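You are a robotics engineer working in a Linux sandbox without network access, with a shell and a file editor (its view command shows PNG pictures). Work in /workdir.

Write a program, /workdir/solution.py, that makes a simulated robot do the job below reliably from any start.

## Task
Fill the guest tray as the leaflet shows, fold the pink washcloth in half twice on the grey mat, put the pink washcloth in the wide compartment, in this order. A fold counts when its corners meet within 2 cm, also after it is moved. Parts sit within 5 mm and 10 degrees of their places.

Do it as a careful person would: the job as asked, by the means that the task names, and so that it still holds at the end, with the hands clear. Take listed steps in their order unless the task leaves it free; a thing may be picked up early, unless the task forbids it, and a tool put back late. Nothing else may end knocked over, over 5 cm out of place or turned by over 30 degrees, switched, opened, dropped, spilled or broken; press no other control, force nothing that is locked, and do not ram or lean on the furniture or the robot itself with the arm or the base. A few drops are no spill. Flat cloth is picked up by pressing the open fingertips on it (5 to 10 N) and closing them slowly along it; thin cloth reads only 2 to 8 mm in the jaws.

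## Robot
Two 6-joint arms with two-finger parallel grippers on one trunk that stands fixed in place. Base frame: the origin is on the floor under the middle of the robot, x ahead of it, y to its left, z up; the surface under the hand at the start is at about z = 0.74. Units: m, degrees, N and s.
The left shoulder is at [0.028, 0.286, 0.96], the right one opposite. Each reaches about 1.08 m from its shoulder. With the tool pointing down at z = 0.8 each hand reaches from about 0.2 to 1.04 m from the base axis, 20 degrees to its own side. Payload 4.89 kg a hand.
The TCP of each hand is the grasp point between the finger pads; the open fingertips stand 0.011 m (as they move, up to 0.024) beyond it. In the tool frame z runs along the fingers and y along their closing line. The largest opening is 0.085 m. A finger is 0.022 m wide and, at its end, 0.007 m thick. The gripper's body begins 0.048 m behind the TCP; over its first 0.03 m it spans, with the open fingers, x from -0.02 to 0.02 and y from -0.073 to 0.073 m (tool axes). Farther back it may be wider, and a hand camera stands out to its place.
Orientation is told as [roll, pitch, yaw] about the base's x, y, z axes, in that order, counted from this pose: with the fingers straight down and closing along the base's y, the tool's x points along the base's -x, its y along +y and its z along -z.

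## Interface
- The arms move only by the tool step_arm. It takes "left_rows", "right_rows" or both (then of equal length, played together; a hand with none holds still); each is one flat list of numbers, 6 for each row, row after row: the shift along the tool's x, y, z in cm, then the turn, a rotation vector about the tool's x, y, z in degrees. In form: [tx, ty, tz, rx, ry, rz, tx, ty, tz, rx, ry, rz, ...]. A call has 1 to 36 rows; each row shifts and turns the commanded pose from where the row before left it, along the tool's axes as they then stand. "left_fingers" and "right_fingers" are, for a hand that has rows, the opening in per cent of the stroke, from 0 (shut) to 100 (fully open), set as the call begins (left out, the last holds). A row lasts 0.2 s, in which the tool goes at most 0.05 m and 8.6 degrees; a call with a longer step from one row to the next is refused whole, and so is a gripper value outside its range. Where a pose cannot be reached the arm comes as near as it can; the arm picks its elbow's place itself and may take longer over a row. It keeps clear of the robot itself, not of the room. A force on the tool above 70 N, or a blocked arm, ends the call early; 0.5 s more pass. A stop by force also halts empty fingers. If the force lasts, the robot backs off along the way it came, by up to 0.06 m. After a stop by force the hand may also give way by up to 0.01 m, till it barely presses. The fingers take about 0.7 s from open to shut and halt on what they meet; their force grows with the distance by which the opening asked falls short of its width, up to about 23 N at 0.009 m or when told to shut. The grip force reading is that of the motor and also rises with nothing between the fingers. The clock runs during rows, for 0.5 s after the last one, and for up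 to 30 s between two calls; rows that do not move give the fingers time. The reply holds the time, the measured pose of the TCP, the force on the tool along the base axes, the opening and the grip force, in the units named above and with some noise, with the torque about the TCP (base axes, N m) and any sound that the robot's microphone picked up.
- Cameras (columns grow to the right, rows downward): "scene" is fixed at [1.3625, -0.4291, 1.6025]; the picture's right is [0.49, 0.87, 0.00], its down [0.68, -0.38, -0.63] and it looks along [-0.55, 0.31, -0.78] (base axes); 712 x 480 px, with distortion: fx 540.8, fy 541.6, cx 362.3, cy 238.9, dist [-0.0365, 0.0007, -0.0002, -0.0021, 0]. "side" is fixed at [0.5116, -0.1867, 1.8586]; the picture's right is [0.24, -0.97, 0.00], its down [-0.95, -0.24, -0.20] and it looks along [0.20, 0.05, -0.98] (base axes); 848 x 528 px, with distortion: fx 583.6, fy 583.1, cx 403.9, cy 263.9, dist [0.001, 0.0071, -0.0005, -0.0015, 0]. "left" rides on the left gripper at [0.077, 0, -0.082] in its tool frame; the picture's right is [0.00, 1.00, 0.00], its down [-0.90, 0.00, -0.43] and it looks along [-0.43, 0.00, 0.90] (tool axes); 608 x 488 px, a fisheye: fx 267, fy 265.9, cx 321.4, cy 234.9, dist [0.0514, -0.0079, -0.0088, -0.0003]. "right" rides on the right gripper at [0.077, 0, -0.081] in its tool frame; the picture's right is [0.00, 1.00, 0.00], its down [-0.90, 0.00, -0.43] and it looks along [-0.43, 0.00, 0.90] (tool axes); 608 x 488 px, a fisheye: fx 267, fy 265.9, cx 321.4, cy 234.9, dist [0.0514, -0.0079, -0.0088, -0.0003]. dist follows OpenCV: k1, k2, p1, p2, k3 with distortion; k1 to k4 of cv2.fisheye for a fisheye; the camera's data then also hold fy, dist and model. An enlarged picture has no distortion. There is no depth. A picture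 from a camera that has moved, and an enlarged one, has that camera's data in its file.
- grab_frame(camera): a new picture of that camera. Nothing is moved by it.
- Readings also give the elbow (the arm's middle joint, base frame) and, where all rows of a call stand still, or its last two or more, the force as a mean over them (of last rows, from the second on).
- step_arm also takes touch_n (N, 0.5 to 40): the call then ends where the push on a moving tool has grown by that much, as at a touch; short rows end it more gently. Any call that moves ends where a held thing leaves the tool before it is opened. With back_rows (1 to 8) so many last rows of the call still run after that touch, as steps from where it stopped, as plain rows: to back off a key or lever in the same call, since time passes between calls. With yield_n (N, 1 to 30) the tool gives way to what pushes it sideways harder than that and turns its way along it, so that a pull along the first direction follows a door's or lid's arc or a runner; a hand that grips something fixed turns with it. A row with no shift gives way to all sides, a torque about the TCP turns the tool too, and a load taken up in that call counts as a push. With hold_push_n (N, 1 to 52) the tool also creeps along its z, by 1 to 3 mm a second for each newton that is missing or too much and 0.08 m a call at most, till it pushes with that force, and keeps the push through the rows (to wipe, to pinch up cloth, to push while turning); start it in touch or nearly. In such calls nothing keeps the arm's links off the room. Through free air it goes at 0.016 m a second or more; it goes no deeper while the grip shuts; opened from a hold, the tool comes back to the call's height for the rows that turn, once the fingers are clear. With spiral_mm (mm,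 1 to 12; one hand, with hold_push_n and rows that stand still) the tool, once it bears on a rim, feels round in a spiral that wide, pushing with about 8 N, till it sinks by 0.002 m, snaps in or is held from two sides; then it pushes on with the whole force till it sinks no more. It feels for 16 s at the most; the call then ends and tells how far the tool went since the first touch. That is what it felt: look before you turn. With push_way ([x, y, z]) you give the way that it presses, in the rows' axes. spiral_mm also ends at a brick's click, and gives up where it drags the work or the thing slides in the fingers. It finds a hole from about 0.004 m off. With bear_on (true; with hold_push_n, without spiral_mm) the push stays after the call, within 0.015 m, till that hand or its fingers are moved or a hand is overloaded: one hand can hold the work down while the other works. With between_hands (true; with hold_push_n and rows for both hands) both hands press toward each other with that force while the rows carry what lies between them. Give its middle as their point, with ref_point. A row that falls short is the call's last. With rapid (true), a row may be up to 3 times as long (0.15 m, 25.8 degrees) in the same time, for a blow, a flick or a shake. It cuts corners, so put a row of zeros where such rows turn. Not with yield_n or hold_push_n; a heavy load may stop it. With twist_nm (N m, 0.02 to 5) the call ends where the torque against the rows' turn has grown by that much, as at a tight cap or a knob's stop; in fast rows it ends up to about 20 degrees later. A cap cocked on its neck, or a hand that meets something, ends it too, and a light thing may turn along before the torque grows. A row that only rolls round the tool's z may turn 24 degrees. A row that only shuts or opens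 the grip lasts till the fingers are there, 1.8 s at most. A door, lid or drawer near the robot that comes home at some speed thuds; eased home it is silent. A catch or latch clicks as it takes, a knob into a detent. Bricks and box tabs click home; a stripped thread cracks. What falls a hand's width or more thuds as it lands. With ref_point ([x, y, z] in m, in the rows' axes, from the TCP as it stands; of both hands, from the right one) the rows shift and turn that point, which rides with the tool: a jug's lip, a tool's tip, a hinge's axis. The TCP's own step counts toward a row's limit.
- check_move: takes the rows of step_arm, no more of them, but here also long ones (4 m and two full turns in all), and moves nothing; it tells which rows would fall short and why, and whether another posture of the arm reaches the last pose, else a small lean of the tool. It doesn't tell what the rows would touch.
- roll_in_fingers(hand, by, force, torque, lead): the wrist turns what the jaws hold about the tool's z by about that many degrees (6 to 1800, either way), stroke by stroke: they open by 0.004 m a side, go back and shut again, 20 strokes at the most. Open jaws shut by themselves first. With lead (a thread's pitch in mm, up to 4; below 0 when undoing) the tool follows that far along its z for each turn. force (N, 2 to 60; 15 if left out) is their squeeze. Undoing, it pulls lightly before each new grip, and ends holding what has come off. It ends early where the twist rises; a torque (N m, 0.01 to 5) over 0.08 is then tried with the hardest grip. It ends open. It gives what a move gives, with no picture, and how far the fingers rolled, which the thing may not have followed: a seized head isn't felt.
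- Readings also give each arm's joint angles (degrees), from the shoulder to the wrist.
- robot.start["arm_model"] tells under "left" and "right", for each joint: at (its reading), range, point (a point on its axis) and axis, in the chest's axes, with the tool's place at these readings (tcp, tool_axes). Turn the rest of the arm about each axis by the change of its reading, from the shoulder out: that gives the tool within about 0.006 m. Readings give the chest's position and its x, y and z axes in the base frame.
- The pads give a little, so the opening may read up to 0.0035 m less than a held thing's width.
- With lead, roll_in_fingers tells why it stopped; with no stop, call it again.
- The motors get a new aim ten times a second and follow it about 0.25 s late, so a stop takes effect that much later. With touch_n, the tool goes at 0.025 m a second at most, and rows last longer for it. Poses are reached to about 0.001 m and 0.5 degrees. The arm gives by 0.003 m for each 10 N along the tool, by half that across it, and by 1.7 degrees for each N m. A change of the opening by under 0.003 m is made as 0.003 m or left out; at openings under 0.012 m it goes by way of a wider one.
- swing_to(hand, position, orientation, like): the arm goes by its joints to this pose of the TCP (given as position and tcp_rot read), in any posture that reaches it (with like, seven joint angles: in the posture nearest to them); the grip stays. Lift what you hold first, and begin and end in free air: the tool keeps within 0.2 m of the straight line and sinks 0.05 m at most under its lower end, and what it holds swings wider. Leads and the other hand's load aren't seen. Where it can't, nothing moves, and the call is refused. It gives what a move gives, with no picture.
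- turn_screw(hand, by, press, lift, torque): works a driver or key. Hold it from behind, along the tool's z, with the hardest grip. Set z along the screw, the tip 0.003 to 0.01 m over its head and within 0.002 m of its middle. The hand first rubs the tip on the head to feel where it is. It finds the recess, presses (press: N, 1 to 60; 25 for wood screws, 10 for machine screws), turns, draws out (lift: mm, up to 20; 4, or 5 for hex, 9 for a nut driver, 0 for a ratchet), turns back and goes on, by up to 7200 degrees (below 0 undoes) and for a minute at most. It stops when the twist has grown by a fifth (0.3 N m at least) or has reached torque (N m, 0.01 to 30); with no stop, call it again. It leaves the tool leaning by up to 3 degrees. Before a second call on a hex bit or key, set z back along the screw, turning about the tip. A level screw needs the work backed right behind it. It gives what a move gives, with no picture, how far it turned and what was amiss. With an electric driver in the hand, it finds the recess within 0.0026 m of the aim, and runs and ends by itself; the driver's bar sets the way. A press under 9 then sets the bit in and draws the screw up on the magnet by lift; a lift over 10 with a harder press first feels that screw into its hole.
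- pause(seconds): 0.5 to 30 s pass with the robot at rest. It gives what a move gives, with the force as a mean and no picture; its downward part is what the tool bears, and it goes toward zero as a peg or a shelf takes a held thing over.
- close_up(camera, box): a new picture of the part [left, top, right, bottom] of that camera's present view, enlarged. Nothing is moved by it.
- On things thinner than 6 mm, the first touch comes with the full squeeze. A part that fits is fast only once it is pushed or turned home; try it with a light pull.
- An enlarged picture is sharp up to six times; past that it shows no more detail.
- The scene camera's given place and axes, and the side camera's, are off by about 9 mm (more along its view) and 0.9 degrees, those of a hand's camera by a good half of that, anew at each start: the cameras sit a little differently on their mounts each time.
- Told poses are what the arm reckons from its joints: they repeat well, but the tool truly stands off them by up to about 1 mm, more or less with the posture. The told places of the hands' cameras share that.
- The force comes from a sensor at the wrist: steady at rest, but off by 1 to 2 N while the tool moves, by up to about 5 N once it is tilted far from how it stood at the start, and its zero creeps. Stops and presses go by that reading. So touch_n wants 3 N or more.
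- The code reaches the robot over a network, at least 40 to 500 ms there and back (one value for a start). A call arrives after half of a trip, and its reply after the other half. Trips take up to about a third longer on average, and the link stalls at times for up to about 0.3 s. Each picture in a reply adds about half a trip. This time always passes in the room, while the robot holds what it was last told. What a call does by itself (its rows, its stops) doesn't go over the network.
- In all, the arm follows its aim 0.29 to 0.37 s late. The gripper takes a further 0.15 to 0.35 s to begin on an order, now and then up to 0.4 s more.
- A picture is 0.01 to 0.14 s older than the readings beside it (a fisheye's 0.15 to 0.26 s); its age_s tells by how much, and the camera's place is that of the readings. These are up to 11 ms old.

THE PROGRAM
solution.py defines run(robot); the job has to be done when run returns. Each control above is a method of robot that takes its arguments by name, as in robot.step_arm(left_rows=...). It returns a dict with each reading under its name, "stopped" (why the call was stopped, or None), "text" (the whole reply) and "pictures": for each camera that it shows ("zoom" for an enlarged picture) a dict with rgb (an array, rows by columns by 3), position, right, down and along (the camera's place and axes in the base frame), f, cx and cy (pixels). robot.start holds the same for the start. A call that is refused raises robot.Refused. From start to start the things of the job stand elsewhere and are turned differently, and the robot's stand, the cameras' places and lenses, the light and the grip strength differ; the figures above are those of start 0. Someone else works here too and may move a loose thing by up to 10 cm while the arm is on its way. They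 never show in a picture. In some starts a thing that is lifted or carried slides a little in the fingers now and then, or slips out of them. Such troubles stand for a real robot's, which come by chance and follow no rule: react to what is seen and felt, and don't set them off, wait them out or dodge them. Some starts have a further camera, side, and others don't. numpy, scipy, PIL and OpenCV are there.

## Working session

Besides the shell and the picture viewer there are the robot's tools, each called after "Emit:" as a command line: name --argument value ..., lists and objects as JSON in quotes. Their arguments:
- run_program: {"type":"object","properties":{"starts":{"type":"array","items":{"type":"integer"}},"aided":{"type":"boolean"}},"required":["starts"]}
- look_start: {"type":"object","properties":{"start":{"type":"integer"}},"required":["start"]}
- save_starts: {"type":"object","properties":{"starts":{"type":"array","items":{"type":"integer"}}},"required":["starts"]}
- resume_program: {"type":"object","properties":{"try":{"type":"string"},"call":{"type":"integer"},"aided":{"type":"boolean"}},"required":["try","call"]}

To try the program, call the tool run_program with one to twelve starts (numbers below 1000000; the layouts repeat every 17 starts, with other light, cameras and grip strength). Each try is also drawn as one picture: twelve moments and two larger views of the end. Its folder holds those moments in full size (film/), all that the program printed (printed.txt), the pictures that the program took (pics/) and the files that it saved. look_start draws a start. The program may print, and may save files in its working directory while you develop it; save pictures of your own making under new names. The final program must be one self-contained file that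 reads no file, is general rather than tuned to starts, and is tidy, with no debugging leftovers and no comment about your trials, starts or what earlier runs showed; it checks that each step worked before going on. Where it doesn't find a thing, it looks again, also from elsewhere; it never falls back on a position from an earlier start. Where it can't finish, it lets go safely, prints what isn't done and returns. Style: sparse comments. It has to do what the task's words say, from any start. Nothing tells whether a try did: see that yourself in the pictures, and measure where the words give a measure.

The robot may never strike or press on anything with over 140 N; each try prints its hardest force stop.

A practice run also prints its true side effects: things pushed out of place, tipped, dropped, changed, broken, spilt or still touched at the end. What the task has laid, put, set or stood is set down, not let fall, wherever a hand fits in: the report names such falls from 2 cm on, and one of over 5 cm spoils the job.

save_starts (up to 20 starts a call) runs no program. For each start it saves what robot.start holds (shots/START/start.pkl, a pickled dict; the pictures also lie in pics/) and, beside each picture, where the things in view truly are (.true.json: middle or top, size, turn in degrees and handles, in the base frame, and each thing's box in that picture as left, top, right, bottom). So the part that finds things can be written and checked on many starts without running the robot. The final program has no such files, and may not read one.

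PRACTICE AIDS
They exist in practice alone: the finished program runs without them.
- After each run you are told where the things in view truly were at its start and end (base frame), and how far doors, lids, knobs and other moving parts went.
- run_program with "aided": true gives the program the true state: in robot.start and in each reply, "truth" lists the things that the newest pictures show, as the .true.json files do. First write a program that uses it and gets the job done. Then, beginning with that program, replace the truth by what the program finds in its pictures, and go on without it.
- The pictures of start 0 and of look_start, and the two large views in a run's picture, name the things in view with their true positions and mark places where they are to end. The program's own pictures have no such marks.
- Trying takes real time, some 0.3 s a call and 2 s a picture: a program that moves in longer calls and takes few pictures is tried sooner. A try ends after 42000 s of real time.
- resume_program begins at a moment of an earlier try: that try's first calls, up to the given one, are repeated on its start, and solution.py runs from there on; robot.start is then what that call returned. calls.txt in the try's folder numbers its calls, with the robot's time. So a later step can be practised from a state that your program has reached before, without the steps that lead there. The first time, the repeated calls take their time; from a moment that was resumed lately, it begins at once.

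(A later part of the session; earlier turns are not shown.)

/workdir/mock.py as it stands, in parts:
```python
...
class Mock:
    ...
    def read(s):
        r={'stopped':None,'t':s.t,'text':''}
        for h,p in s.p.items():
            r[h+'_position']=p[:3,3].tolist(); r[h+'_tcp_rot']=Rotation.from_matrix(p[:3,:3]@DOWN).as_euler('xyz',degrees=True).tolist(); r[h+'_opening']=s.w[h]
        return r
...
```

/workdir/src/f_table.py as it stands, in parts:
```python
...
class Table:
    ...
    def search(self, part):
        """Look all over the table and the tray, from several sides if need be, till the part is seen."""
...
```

```bash
cd /workdir && grep -n "flap2" src_old4/h_cloth.py | cut -c1-200; cat cl3.py | head -40; cat > q2.py <<'E'
import re,glob,sys,numpy as np
def nums(s): return [np.array(list(map(float,m.split()))) for m in re.findall(r'\((-?\d+ -?\d+(?: -?\d+)?)\)',s)]
R=[]
for run in sys.argv[1:]:
  for d in sorted(glob.glob('runs/%s_*'%run)):
    T=open(d+'/notes.txt').read()
    if 'STATE fold1' not in T: continue
    L=T.split('STATE fold1')[1].split('STATE fold2')[0].splitlines()
    g=lambda tag,k=0:[l for l in L if ' %s '%tag in l][k]
    try:
        s0=nums(g('glance')); pr=nums(g('press')); sh=nums(g('shut')); dr=nums(g('dragged')); g2=nums(g('glance',-1) if False else [l for l in L if ' glance ' in l][1]); dn=nums(g('down')); op=nums(g('away'))
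    except Exception as e: continue
    w=float(re.search(r'w([\d.]+)',g('shut')).group(1)); w2=float(re.search(r'w([\d.]+)',g('down')).group(1))
    inner=pr[4][1]-24
    tip=dn[4][1]
    print(d[5:],'| c0-inner %d c3-inner %d est %d | shut c0 y%d z%d c3 y%d z%d tipz %d w%.1f/%.1f | down c0 %d z%d c3 %d z%d| unroll L3 %d L4 %d | estL %d L1 %d L2 %d | tip-L1 %d | o %d %d %d'%(
      pr[0][1]-inner,pr[3][1]-inner,s0[7][1]-inner, sh[0][1]-sh[4][1],sh[0][2],sh[3][1]-sh[4][1],sh[3][2],sh[4][2],w,w2, dn[0][1]-tip,dn[0][2],dn[3][1]-tip,dn[3][2], tip-op[0][1],tip-op[3][1], g2[6][1],g2[2][1],g2[1][1],tip-op[2][1], op[2][1]-op[1][1],op[2][1]-op[0][1],op[2][1]-op[3][1]))
E
python3 q2.py 028 029
```

```text
190:        tips = {"left": vec(spot[0] + self.skew + PRM['x2'], far_right[1] + overhang + flap + PRM['flap2'], 0)}
from cl2 import *
B=[]
for d in sorted(sum((glob.glob('runs/'+p+'*') for p in sys.argv[1:]),[])):
    S=parse(d)
    if len(S)<3: continue
    s=S[1]; dn=get(s,'down'); aw=get(s,'away'); op=get(s,'open'); pr=get(s,'press'); sh=get(s,'shut'); dr=get(s,'dragged'); t=dn['tips']['l'][:3]
    r=lambda st,k:list(st['c'][k]-st['tips']['l'][:3])
    B.append([int(d[5:8]),int(d.split('start')[1]),t[1]-aw['c'][3,1],t[1]-aw['c'][0,1],t[1]-op['c'][3,1]]+r(sh,0)+r(sh,3)+r(dn,0)+r(dn,3)+[dn['tips']['l'][3]*10,pr['tips']['l'][2],sh['tips']['l'][2]])
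B=np.array(B,float); B=B[np.argsort(B[:,2])]
print('run start un4 un3 un4open | shut c0 xyz, c3 xyz | down c0 xyz, c3 xyz | w zpress zshut')
for b in B: print(' '.join('%4.0f'%x for x in b))
print(' '.join('%4.1f'%np.corrcoef(B[:,2],B[:,k])[0,1] for k in range(B.shape[1])))
028_start46 | c0-inner 40 c3-inner 50 est 47 | shut c0 y28 z34 c3 y32 z6 tipz 7 w7.7/7.2 | down c0 20 z55 c3 31 z28| unroll L3 56 L4 52 | estL -128 L1 -121 L2 -128 | tip-L1 53 | o 6 3 -1
028_start49 | c0-inner 39 c3-inner 47 est 47 | shut c0 y33 z12 c3 y35 z11 tipz 9 w7.7/7.1 | down c0 22 z36 c3 33 z33| unroll L3 56 L4 48 | estL -127 L1 -121 L2 -126 | tip-L1 54 | o 5 2 -6
028_start53 | c0-inner 38 c3-inner 48 est 46 | shut c0 y25 z31 c3 y36 z11 tipz 8 w7.7/7.7 | down c0 17 z47 c3 35 z38| unroll L3 60 L4 55 | estL -128 L1 -122 L2 -128 | tip-L1 52 | o 7 8 3
028_start56 | c0-inner 41 c3-inner 50 est 47 | shut c0 y6 z51 c3 y37 z6 tipz 7 w7.5/7.5 | down c0 5 z69 c3 38 z32| unroll L3 61 L4 55 | estL -129 L1 -123 L2 -128 | tip-L1 51 | o 6 10 4
028_start59 | c0-inner 40 c3-inner 47 est 46 | shut c0 y32 z16 c3 y31 z12 tipz 8 w8.4/8.4 | down c0 19 z37 c3 22 z30| unroll L3 58 L4 44 | estL -130 L1 -126 L2 -131 | tip-L1 54 | o 5 4 -10
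028_start63 | c0-inner 43 c3-inner 52 est 48 | shut c0 y33 z15 c3 y36 z6 tipz 8 w8.0/8.0 | down c0 26 z40 c3 35 z31| unroll L3 59 L4 55 | estL -130 L1 -121 L2 -128 | tip-L1 51 | o 10 8 4
028_start66 | c0-inner 42 c3-inner 49 est 48 | shut c0 y21 z23 c3 y30 z6 tipz 7 w8.8/8.4 | down c0 16 z44 c3 28 z29| unroll L3 53 L4 45 | estL -126 L1 -122 L2 -127 | tip-L1 53 | o 4 0 -8
028_start69 | c0-inner 41 c3-inner 48 est 47 | shut c0 y29 z28 c3 y34 z6 tipz 6 w8.0/7.6 | down c0 22 z46 c3 34 z31| unroll L3 56 L4 51 | estL -126 L1 -124 L2 -128 | tip-L1 54 | o 4 2 -3
028_start70 | c0-inner 41 c3-inner 51 est 48 | shut c0 y7 z52 c3 y37 z6 tipz 8 w7.5/7.1 | down c0 6 z67 c3 35 z29| unroll L3 48 L4 42 | estL -129 L1 -119 L2 -127 | tip-L1 52 | o 8 -4 -10
028_start75 | c0-inner 42 c3-inner 52 est 49 | shut c0 y11 z56 c3 y38 z6 tipz 7 w8.3/7.9 | down c0 -12 z75 c3 36 z41| unroll L3 57 L4 48 | estL -133 L1 -125 L2 -132 | tip-L1 51 | o 8 6 -3
028_start82 | c0-inner 38 c3-inner 48 est 47 | shut c0 y15 z48 c3 y34 z6 tipz 7 w8.7/8.5 | down c0 -2 z70 c3 33 z32| unroll L3 56 L4 50 | estL -125 L1 -120 L2 -127 | tip-L1 52 | o 9 4 -2
029_start46 | c0-inner 44 c3-inner 52 est 49 | shut c0 y21 z21 c3 y34 z6 tipz 7 w8.8/8.3 | down c0 20 z44 c3 34 z29| unroll L3 61 L4 52 | estL -130 L1 -123 L2 -129 | tip-L1 42 | o 6 19 10
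029_start49 | c0-inner 43 c3-inner 49 est 48 | shut c0 y28 z24 c3 y34 z6 tipz 8 w8.1/7.7 | down c0 22 z40 c3 31 z29| unroll L3 61 L4 48 | estL -126 L1 -122 L2 -126 | tip-L1 41 | o 3 20 7
029_start53 | c0-inner 39 c3-inner 49 est 47 | shut c0 y29 z20 c3 y33 z16 tipz 7 w7.9/7.9 | down c0 17 z39 c3 26 z30| unroll L3 51 L4 42 | estL -127 L1 -119 L2 -126 | tip-L1 42 | o 7 9 0
029_start56 | c0-inner 41 c3-inner 50 est 47 | shut c0 y31 z20 c3 y37 z6 tipz 7 w8.2/7.1 | down c0 21 z41 c3 35 z31| unroll L3 60 L4 51 | estL -131 L1 -125 L2 -131 | tip-L1 42 | o 7 18 9
029_start57 | c0-inner 43 c3-inner 49 est 47 | shut c0 y13 z51 c3 y37 z6 tipz 8 w8.3/8.3 | down c0 10 z64 c3 36 z29| unroll L3 53 L4 43 | estL -123 L1 -119 L2 -124 | tip-L1 44 | o 5 9 -1
029_start59 | c0-inner 42 c3-inner 48 est 47 | shut c0 y22 z18 c3 y34 z12 tipz 8 w8.1/8.1 | down c0 18 z39 c3 33 z32| unroll L3 62 L4 50 | estL -125 L1 -122 L2 -125 | tip-L1 44 | o 3 18 6
029_start63 | c0-inner 44 c3-inner 51 est 47 | shut c0 y33 z13 c3 y38 z6 tipz 8 w8.0/7.5 | down c0 24 z35 c3 35 z32| unroll L3 60 L4 51 | estL -129 L1 -122 L2 -127 | tip-L1 42 | o 5 18 9
029_start66 | c0-inner 42 c3-inner 51 est 49 | shut c0 y33 z18 c3 y37 z6 tipz 8 w7.6/7.6 | down c0 23 z40 c3 36 z35| unroll L3 64 L4 57 | estL -130 L1 -125 L2 -130 | tip-L1 44 | o 6 20 13
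029_start69 | c0-inner 44 c3-inner 50 est 48 | shut c0 y18 z35 c3 y31 z24 tipz 6 w8.7/8.5 | down c0 13 z53 c3 26 z44| unroll L3 54 L4 42 | estL -125 L1 -124 L2 -126 | tip-L1 44 | o 2 10 -2
029_start70 | c0-inner 41 c3-inner 50 est 47 | shut c0 y12 z49 c3 y37 z6 tipz 8 w8.2/7.1 | down c0 -9 z65 c3 37 z39| unroll L3 53 L4 46 | estL -127 L1 -119 L2 -125 | tip-L1 41 | o 6 12 5
029_start74 | c0-inner 43 c3-inner 52 est 48 | shut c0 y29 z19 c3 y37 z6 tipz 8 w8.0/8.0 | down c0 20 z40 c3 36 z34| unroll L3 61 L4 52 | estL -123 L1 -119 L2 -121 | tip-L1 45 | o 2 16 7
029_start77 | c0-inner 43 c3-inner 50 est 47 | shut c0 y18 z31 c3 y32 z10 tipz 7 w8.3/8.0 | down c0 10 z49 c3 29 z30| unroll L3 61 L4 50 | estL -127 L1 -122 L2 -126 | tip-L1 41 | o 4 20 9
```

```bash
cd /workdir; python3 cl.py 027; python3 cl.py 028; grep -n "PRM=" src_old4/* 2>/dev/null; cat mk.sh; cat x4.py
```

```text
027_start52 f1 s5/10 x-8/6 | [ ] o6,6,2 l-5,-2,-9 =9 | (54,17)[z16 w12.9 z23] o6,2,0 l4,13,7 =13 | (54,45)[z14 w11.6 z41] o10,6,-2 l-6,1,-1 =13 | (62,17)[z9 w8.5 z9] o40,46,45 l-40,-25,-25 =56 | (62,32)[z9 w9.2 z9] o35,42,43 l-25,-17,-21 =47
027_start53 f1 s7/10 x-4/5 | [ ] o6,5,-7 l-3,-11,-17 =19 | (62,32)[z18 w13.2 z34] o10,8,-6 l-2,-11,-16 =21 | (54,32)[z9 w9.7 z9] o11,75,65 l-4,-34,-36 =82
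027_start54 f1 s5/7 x-7/8 | [ ] o5,10,1 l-6,-4,-13 =13 | (54,17)[z17 w12.8 z25] o0,1,-9 l-1,1,-5 =11 | (54,45)[z15 w13.1 z42] o7,-6,-19 l-4,-3,-8 =26 | (62,17)[z9 w7.6 z9] o6,55,45 l-6,-12,-16 =56 | (62,32)[z9 w9.5 z9] o5,92,80 l-6,-23,-27 =94
027_start55 f1 s6/8 x-1/4 | [ ] o5,4,-6 l2,-4,-9 =15 | (62,32)[z18 w13.7 z37] o10,8,-4 l-1,-7,-9 =16 | (54,32)[z9 w7.0 z9] o9,71,59 l-1,-21,-22 =74
027_start57 f1 s4/7 x-7/3 | [ ] o4,14,7 l-5,-6,-10 =15 | (54,32)[z6 w13.0 z29] o8,14,2 l-3,-5,-5 =14 | (62,45)[z16 w13.3 z45] o12,14,2 l-12,-17,-15 =22 | (54,17)[z13 w8.6 z9] o39,75,71 l-49,-56,-48 =93
027_start58 f1 s4/6 x-1/6 | [ ] o2,8,-6 l2,-2,-9 =15 | (62,32)[z6 w11.2 z13] o8,8,-6 l1,3,0 =14 | (54,32)[z9 w7.7 z9] o6,81,67 l2,-19,-20 =83
027_start61 f1 s4/7 x3/9 | [ ] o4,5,-7 l5,1,-8 =17 | (62,32)[z6 w12.8 z17] o5,2,-12 l3,3,-3 =18 | (54,32)[z8 w11.9 z9] o5,1,-8 l4,5,3 =13 | (62,45)[z9 w14.5 z30] o6,-1,-16 l6,11,7 =22 | (54,17)[z9 w8.1 z14] o43,62,57 l-55,-49,-47 =79
027_start64 f1 s5/8 x-5/3 | [ ] o5,8,-1 l-2,-9,-13 =13 | (54,45)[z6 w11.5 z9] o82,87,73 l-35,-40,-38 =95
028_start46 f1 s7/10 x1/9 | [ ] o6,3,-1 l3,12,1 =12 | [z6 w14.7 z17] o11,5,-1 l2,15,8 =15
028_start49 f1 s5/8 x-3/5 | [ ] o5,2,-6 l0,4,-3 =11 | [z6 w14.3 z9] o5,-1,-13 l5,12,10 =18
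028_start53 f1 s7/9 x-6/5 | [ ] o7,8,3 l-5,1,-4 =8 | [z6 w14.7 z13] o10,12,4 l-4,4,4 =12
028_start56 f1 s6/9 x0/7 | [ ] o6,10,4 l3,9,2 =13 | [z14 w13.3 z23] o15,19,12 l2,11,7 =21
028_start59 f1 s5/7 x-2/6 | [ ] o5,4,-10 l0,3,-4 =15 | [z6 w15.7 z10] o7,1,-13 l-4,1,-3 =20
028_start63 f1 s7/9 x-4/8 | [ ] o10,8,4 l-2,12,2 =14 | [z14 w11.2 z29] o13,9,2 l-7,11,5 =18
028_start66 f1 s6/7 x-3/0 | [ ] o4,0,-8 l-1,1,-1 =12 | [z6 w14.8 z9] o3,-1,-16 l-1,5,8 =21
028_start69 f1 s4/7 x0/9 | [ ] o4,2,-3 l3,14,3 =14 | [z19 w14.7 z32] o11,4,-7 l-2,13,7 =20
028_start70 f1 s8/10 x-7/2 | [ ] o8,-4,-10 l-4,0,-4 =18 | [z22 w12.9 z37] o14,-1,-10 l-5,2,-1 =24
028_start75 f1 s7/10 x-2/5 | [ ] o8,6,-3 l1,6,3 =11 | [z6 w15.8 z24] o11,8,-4 l-1,7,5 =16
028_start82 f1 s7/11 x-2/7 | [ ] o9,4,-2 l1,8,0 =11 | [z6 w14.7 z11] o14,8,1 l-1,11,5 =14
#!/bin/bash
# mk.sh extra.py... : sources + harness + experiment
cat src/[a-x]_*.py dbg.py "$@" > solution.py; python3 -c "compile(open('solution.py').read(),'s','exec')"

def run(robot):
    spy,rig,table=restore(robot)
    done=LEAFLET_ORDER[:LEAFLET_ORDER.index(LOTION)]
    for p in done+[LOTION]: table.trodden.append(carry(table.at.pop(p),p.skin)[:,:2])
    table.seated=done[:]; G=globals(); G['LEAFLET_ORDER']=LEAFLET_ORDER[len(done):]
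    try:
        table.let_go(); Filler(rig,table).fill(); snap(table,'filled')
        F=Folder(rig,table); F.attempt(F.first_fold); snap(table,'fold1'); F.attempt(F.second_fold); snap(table,'fold2'); F.attempt(F.put_away)
    except Trouble as e: print('TROUBLE',e)
    finally: spy.save()
```

```bash
cd /workdir && grep -v "as much as was asked" runs/029_start66/notes.txt | sed -n 20,190p | cut -c1-130 | grep -v " rest " | head -150
```

```text
[31] t81 tray tray 0.996 err -0.1 -0.2 -0.6 yaw 0.1 lean 0.0/0 z 0.74
[33] t87 brush down 0.001 
[36] t91 brush seated 1.143 err  0.0 -0.2 -0.3 yaw -0.2 lean 0.2/0 z 0.746
[38] t95 dish review 0.001 err  0.2 -0.8 -0.2 yaw -0.7 lean 0.0/0 z 0.74
[42] t99 dish at 1.398 err -0.3 -1.4 -0.2 yaw -0.6 lean 0.0/0 z 0.74
[44] t102 dish gripped 0.054 
   [46] stopped: stopped in row 7 (right hand): the held thing left the tool; the commanded pose is now the measured one
[55] t137 dish review 0.001 err  0.3 -1.1 -0.2 yaw -0.0 lean 0.0/0 z 0.74
[59] t142 dish at 1.369 err  0.2 -1.8 -0.3 yaw 0.0 lean 0.0/0 z 0.74
[61] t144 dish gripped 0.054 
[64] t152 dish held 1.130 err -0.3 -0.8 -0.7 yaw -0.2 lean 1.2/0 z 0.79
[64] t152 tray tray 0.983 err -0.5  0.1 -1.0 yaw 0.1 lean 0.0/0 z 0.74
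[66] t156 dish held 1.286 err -0.7 -0.4 -1.0 yaw -0.0 lean 0.7/1 z 0.769
[66] t156 tray tray 0.991 err -0.6  0.4 -1.1 yaw 0.0 lean 0.0/0 z 0.74
[68] t162 dish down 0.001 
[71] t166 dish seated 1.429 err  0.2  0.6 -0.8 yaw -0.0 lean 0.2/0 z 0.746
[74] t176 soap review 0.001 err  0.4  0.3 -0.3 yaw -0.7 lean 0.0/0 z 0.74
[78] t183 soap at 1.563 err -0.4 -0.2 -0.8 yaw -0.8 lean 0.0/0 z 0.74
[80] t186 soap gripped 0.042 
[84] t197 soap held 1.480 err  0.6 -0.8 -1.5 yaw -0.4 lean 1.7/0 z 0.791
[84] t197 tray tray 0.949 err -0.7  0.2 -1.1 yaw 0.1 lean 0.0/0 z 0.74
[86] t200 soap held 1.581 err  0.3 -0.8 -1.2 yaw -0.5 lean 0.5/1 z 0.778
[86] t200 tray tray 0.996 err -0.6  0.2 -1.2 yaw -0.0 lean 0.0/0 z 0.74
[88] t205 soap down 0.000 
[91] t209 soap seated 1.591 err -0.0 -0.1 -0.8 yaw 0.0 lean 0.3/0 z 0.758
[93] t214 balm review 0.001 err -1.3 -0.3 -0.1 lean 0.0/0 z 0.74
[97] t220 balm at 1.549 err -0.7 -0.3 -0.4 lean 0.0/0 z 0.74
[99] t222 balm gripped 0.017 
   [101] stopped: stopped in row 9 (right hand): the held thing left the tool; the commanded pose is now the measured one
[110] t252 balm review 0.001 err -0.5 -0.9  0.0 lean 0.0/0 z 0.74
[114] t258 balm at 1.528 err -0.8 -0.7 -0.2 lean 0.0/0 z 0.74
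[116] t260 balm gripped 0.017 
[119] t267 balm held 1.354 err -0.4 -0.5 -0.6 lean 0.3/0 z 0.788
[119] t267 tray tray 0.939 err -0.6 -0.4 -0.9 yaw 0.1 lean 0.0/0 z 0.74
[121] t270 balm held 1.461 err -0.3 -0.2 -0.5 lean 0.8/0 z 0.769
[121] t270 tray tray 0.996 err -1.0 -0.2 -0.9 yaw -0.0 lean 0.0/0 z 0.74
[123] t275 balm down 0.001 
[126] t280 balm seated 1.420 err -0.7  0.4 -0.5 lean 0.6/0 z 0.746
[128] t284 cup review 0.001 err -0.8 -0.4 -1.3 lean 0.0/0 z 0.74
[132] t291 cup at 1.216 err  0.1 -0.1 -0.9 lean 0.0/0 z 0.74
[134] t294 cup gripped 0.054 
[137] t301 cup held 1.230 err -0.0 -0.3 -1.3 lean 0.4/0 z 0.79
[137] t301 tray tray 0.966 err -0.4  0.2 -0.7 yaw 0.1 lean 0.0/0 z 0.74
[139] t304 cup held 1.255 err  0.0 -0.1  0.4 lean 0.6/0 z 0.77
[139] t304 tray tray 1.000 err  0.0  0.2 -0.8 yaw -0.0 lean 0.0/0 z 0.74
[141] t310 cup down 0.001 
[144] t314 cup seated 1.350 err -0.5 -0.0 -0.5 lean 0.6/0 z 0.746
[146] t319 lid review 0.000 err -1.1  0.5  0.2 lean 0.0/0 z 0.74
[150] t324 lid at 1.389 err -1.0  0.4  0.2 lean 0.0/0 z 0.74
[152] t327 lid gripped 0.017 
[155] t333 lid held 1.299 err -1.8 -0.0 -0.3 lean 10.5/11 z 0.847
[155] t333 tray tray 0.985 err -0.7  0.1 -0.8 yaw 0.1 lean 0.0/0 z 0.74
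[157] t338 lid held 1.446 err -1.0 -0.5 -0.0 lean 0.9/0 z 0.785
[159] t342 lid held 1.507 err  0.1 -0.4 -0.4 lean 0.5/1 z 0.754
[161] t346 lid set 0.000 
[165] t353 lid review 0.001 err -0.8 -0.1  0.3 lean 0.0/0 z 0.74
[169] t358 lid at 1.408 err -0.2 -0.2 -0.1 lean 0.0/0 z 0.74
[171] t361 lid gripped 0.017 
[174] t367 lid held 1.356 err -1.0  0.2 -1.1 lean 8.3/8 z 0.849
[174] t367 tray tray 1.000 err -0.5  0.3 -0.8 yaw 0.0 lean 0.0/0 z 0.74
[176] t371 lid held 1.451 err -1.0 -0.5 -0.3 lean 0.2/0 z 0.784
[178] t375 lid held 1.439 err -0.3 -0.5 -1.1 lean 0.7/1 z 0.755
[180] t380 lid set -0.001 
[184] t387 lid review 0.001 err -0.5 -0.0  0.3 lean 0.0/0 z 0.74
[188] t393 lid at 1.448 err -0.4 -0.1  0.2 lean 0.0/0 z 0.74
[190] t396 lid gripped 0.017 
[193] t401 lid held 1.400 err -0.4  0.3 -0.9 lean 1.2/1 z 0.85
[193] t401 tray tray 0.975 err -0.5  0.2 -0.8 yaw 0.0 lean 0.0/0 z 0.74
[195] t404 lid held 1.455 err -0.1 -0.5  0.0 lean 0.9/1 z 0.831
[195] t404 tray tray 0.000 err -0.3  0.0 -0.8 yaw 0.0 lean 0.0/0 z 0.74
[195] t404 tray moved 0.000 err -0.3  0.0 -0.8 yaw 0.0 lean 0.0/0 z 0.74
[197] t408 lid held 1.449 err -0.7 -0.3 -0.2 lean 1.1/1 z 0.85
[197] t408 tray tray 0.984 err -0.4  0.2 -0.8 yaw 0.1 lean 0.0/0 z 0.74
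[199] t411 lid held 1.513 err -0.3 -0.4 -0.5 lean 0.6/1 z 0.831
[199] t411 tray tray 0.000 err -0.3  0.0 -0.8 yaw 0.0 lean 0.0/0 z 0.74
[199] t411 tray moved 0.000 err -0.3  0.0 -0.8 yaw 0.0 lean 0.0/0 z 0.74
[201] t414 lid held 1.435 err -0.4 -0.3 -0.7 lean 0.9/0 z 0.85
[201] t414 tray tray 0.983 err -0.3  0.4 -0.8 yaw 0.0 lean 0.0/0 z 0.74
[203] t417 lid held 1.480 err -0.5 -0.4 -0.2 lean 0.3/1 z 0.83
[203] t417 tray tray 0.000 err -0.3  0.0 -0.8 yaw 0.0 lean 0.0/0 z 0.74
[203] t417 tray moved 0.000 err -0.3  0.0 -0.8 yaw 0.0 lean 0.0/0 z 0.74
[205] t420 lid held 1.424 err -1.3 -0.1 -0.0 lean 0.6/1 z 0.85
[205] t420 tray tray 0.976 err -0.5  0.4 -0.8 yaw 0.0 lean 0.0/0 z 0.74
[207] t423 lid held 1.458 err -0.9 -0.1 -0.1 lean 0.4/1 z 0.83
[207] t423 tray tray 0.000 err -0.3  0.0 -0.8 yaw 0.0 lean 0.0/0 z 0.74
[207] t423 tray moved 0.000 err -0.3  0.0 -0.8 yaw 0.0 lean 0.0/0 z 0.74
[209] t428 lid held 1.461 err -0.9 -0.2 -0.3 lean 0.9/0 z 0.78
[211] t432 lid held 1.523 err -0.3 -0.3 -1.1 lean 0.5/0 z 0.755
[213] t436 lid set -0.000 
[217] t445 lid review 0.001 err -0.8 -0.5  0.3 lean 0.0/0 z 0.74
[221] t450 lid at 1.430 err -0.3 -0.2 -0.0 lean 0.0/0 z 0.74
[223] t453 lid gripped 0.017 
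[226] t459 lid held 1.360 err -0.5 -0.2 -1.1 lean 1.0/0 z 0.85
[226] t459 tray tray 1.000 err -0.4 -0.1 -0.8 yaw 0.0 lean 0.0/0 z 0.74
[228] t462 lid held 1.499 err -0.6  0.0 -0.5 lean 0.9/1 z 0.83
[228] t462 tray tray 1.000 err -0.1  0.3 -0.7 yaw 0.1 lean 0.0/0 z 0.74
[230] t468 lid down -0.001 
[233] t471 lid seated 1.435 err -0.0 -0.2 -0.6 lean 0.6/0 z 0.814
[235] t476 lotio review 0.001 err -0.4 -1.5  0.0 lean 0.0/0 z 0.74
[239] t483 lotio at 1.426 err -0.4 -0.8 -0.6 lean 0.0/0 z 0.74
[241] t486 lotio gripped 0.029 
[244] t492 lotio held 1.369 err -0.2 -0.2  0.1 lean 0.5/0 z 0.79
[244] t492 tray tray 0.930 err -0.8 -0.6 -0.8 yaw 0.1 lean 0.0/0 z 0.74
[246] t496 lotio held 1.420 err -0.4 -0.0 -0.6 lean 0.2/0 z 0.77
[246] t496 tray tray 0.977 err -0.7 -0.6 -0.8 yaw 0.0 lean 0.0/0 z 0.74
[248] t502 lotio down 0.001 
[251] t506 lotio seated 1.401 err -0.1 -0.2 -0.6 lean 0.3/0 z 0.746
[253] t510 condi review 0.001 err -0.4 -1.1 -0.1 lean 0.0/0 z 0.74
[257] t517 condi at 1.474 err  0.0 -0.6 -0.5 lean 0.0/0 z 0.74
[259] t520 condi gripped 0.029 
[262] t526 condi held 1.368 err -0.5 -0.6 -1.2 lean 0.1/0 z 0.852
[262] t526 tray tray 0.807 err -0.2 -0.6 -0.8 yaw 0.0 lean 0.0/0 z 0.74
[264] t530 condi held 1.441 err -0.4 -0.4 -0.9 lean 0.2/0 z 0.77
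[264] t530 tray tray 0.982 err -0.4 -0.5 -0.9 yaw 0.1 lean 0.0/0 z 0.74
[266] t536 condi down 0.000 
[269] t540 condi seated 1.411 err -0.7 -0.3 -0.3 lean 0.0/0 z 0.746
[271] t546 shamp review 0.001 err -1.4 -0.1 -0.1 lean 0.0/0 z 0.74
[275] t552 shamp at 1.383 err -0.8  0.4 -0.7 lean 0.0/0 z 0.74
[277] t555 shamp gripped 0.029 
[280] t560 shamp held 1.128 err -0.6 -0.6 -1.9 lean 0.2/0 z 0.78
[282] t563 shamp held 1.377 err -0.8 -0.4 -0.9 lean 0.8/0 z 0.756
[284] t568 shamp set -0.001 
[288] t577 shamp review 0.002 err -0.7 -1.5 -0.1 lean 0.0/0 z 0.74
[292] t584 shamp at 1.381 err -0.7 -1.2 -0.4 lean 0.0/0 z 0.74
[294] t586 shamp gripped 0.029 
[297] t593 shamp held 1.203 err -0.5 -0.5 -0.9 lean 0.6/1 z 0.852
[297] t593 tray tray 0.842 err -0.1 -0.5 -0.8 yaw 0.0 lean 0.0/0 z 0.74
[299] t597 shamp held 1.348 err -0.3 -0.9 -0.2 lean 0.9/0 z 0.77
```

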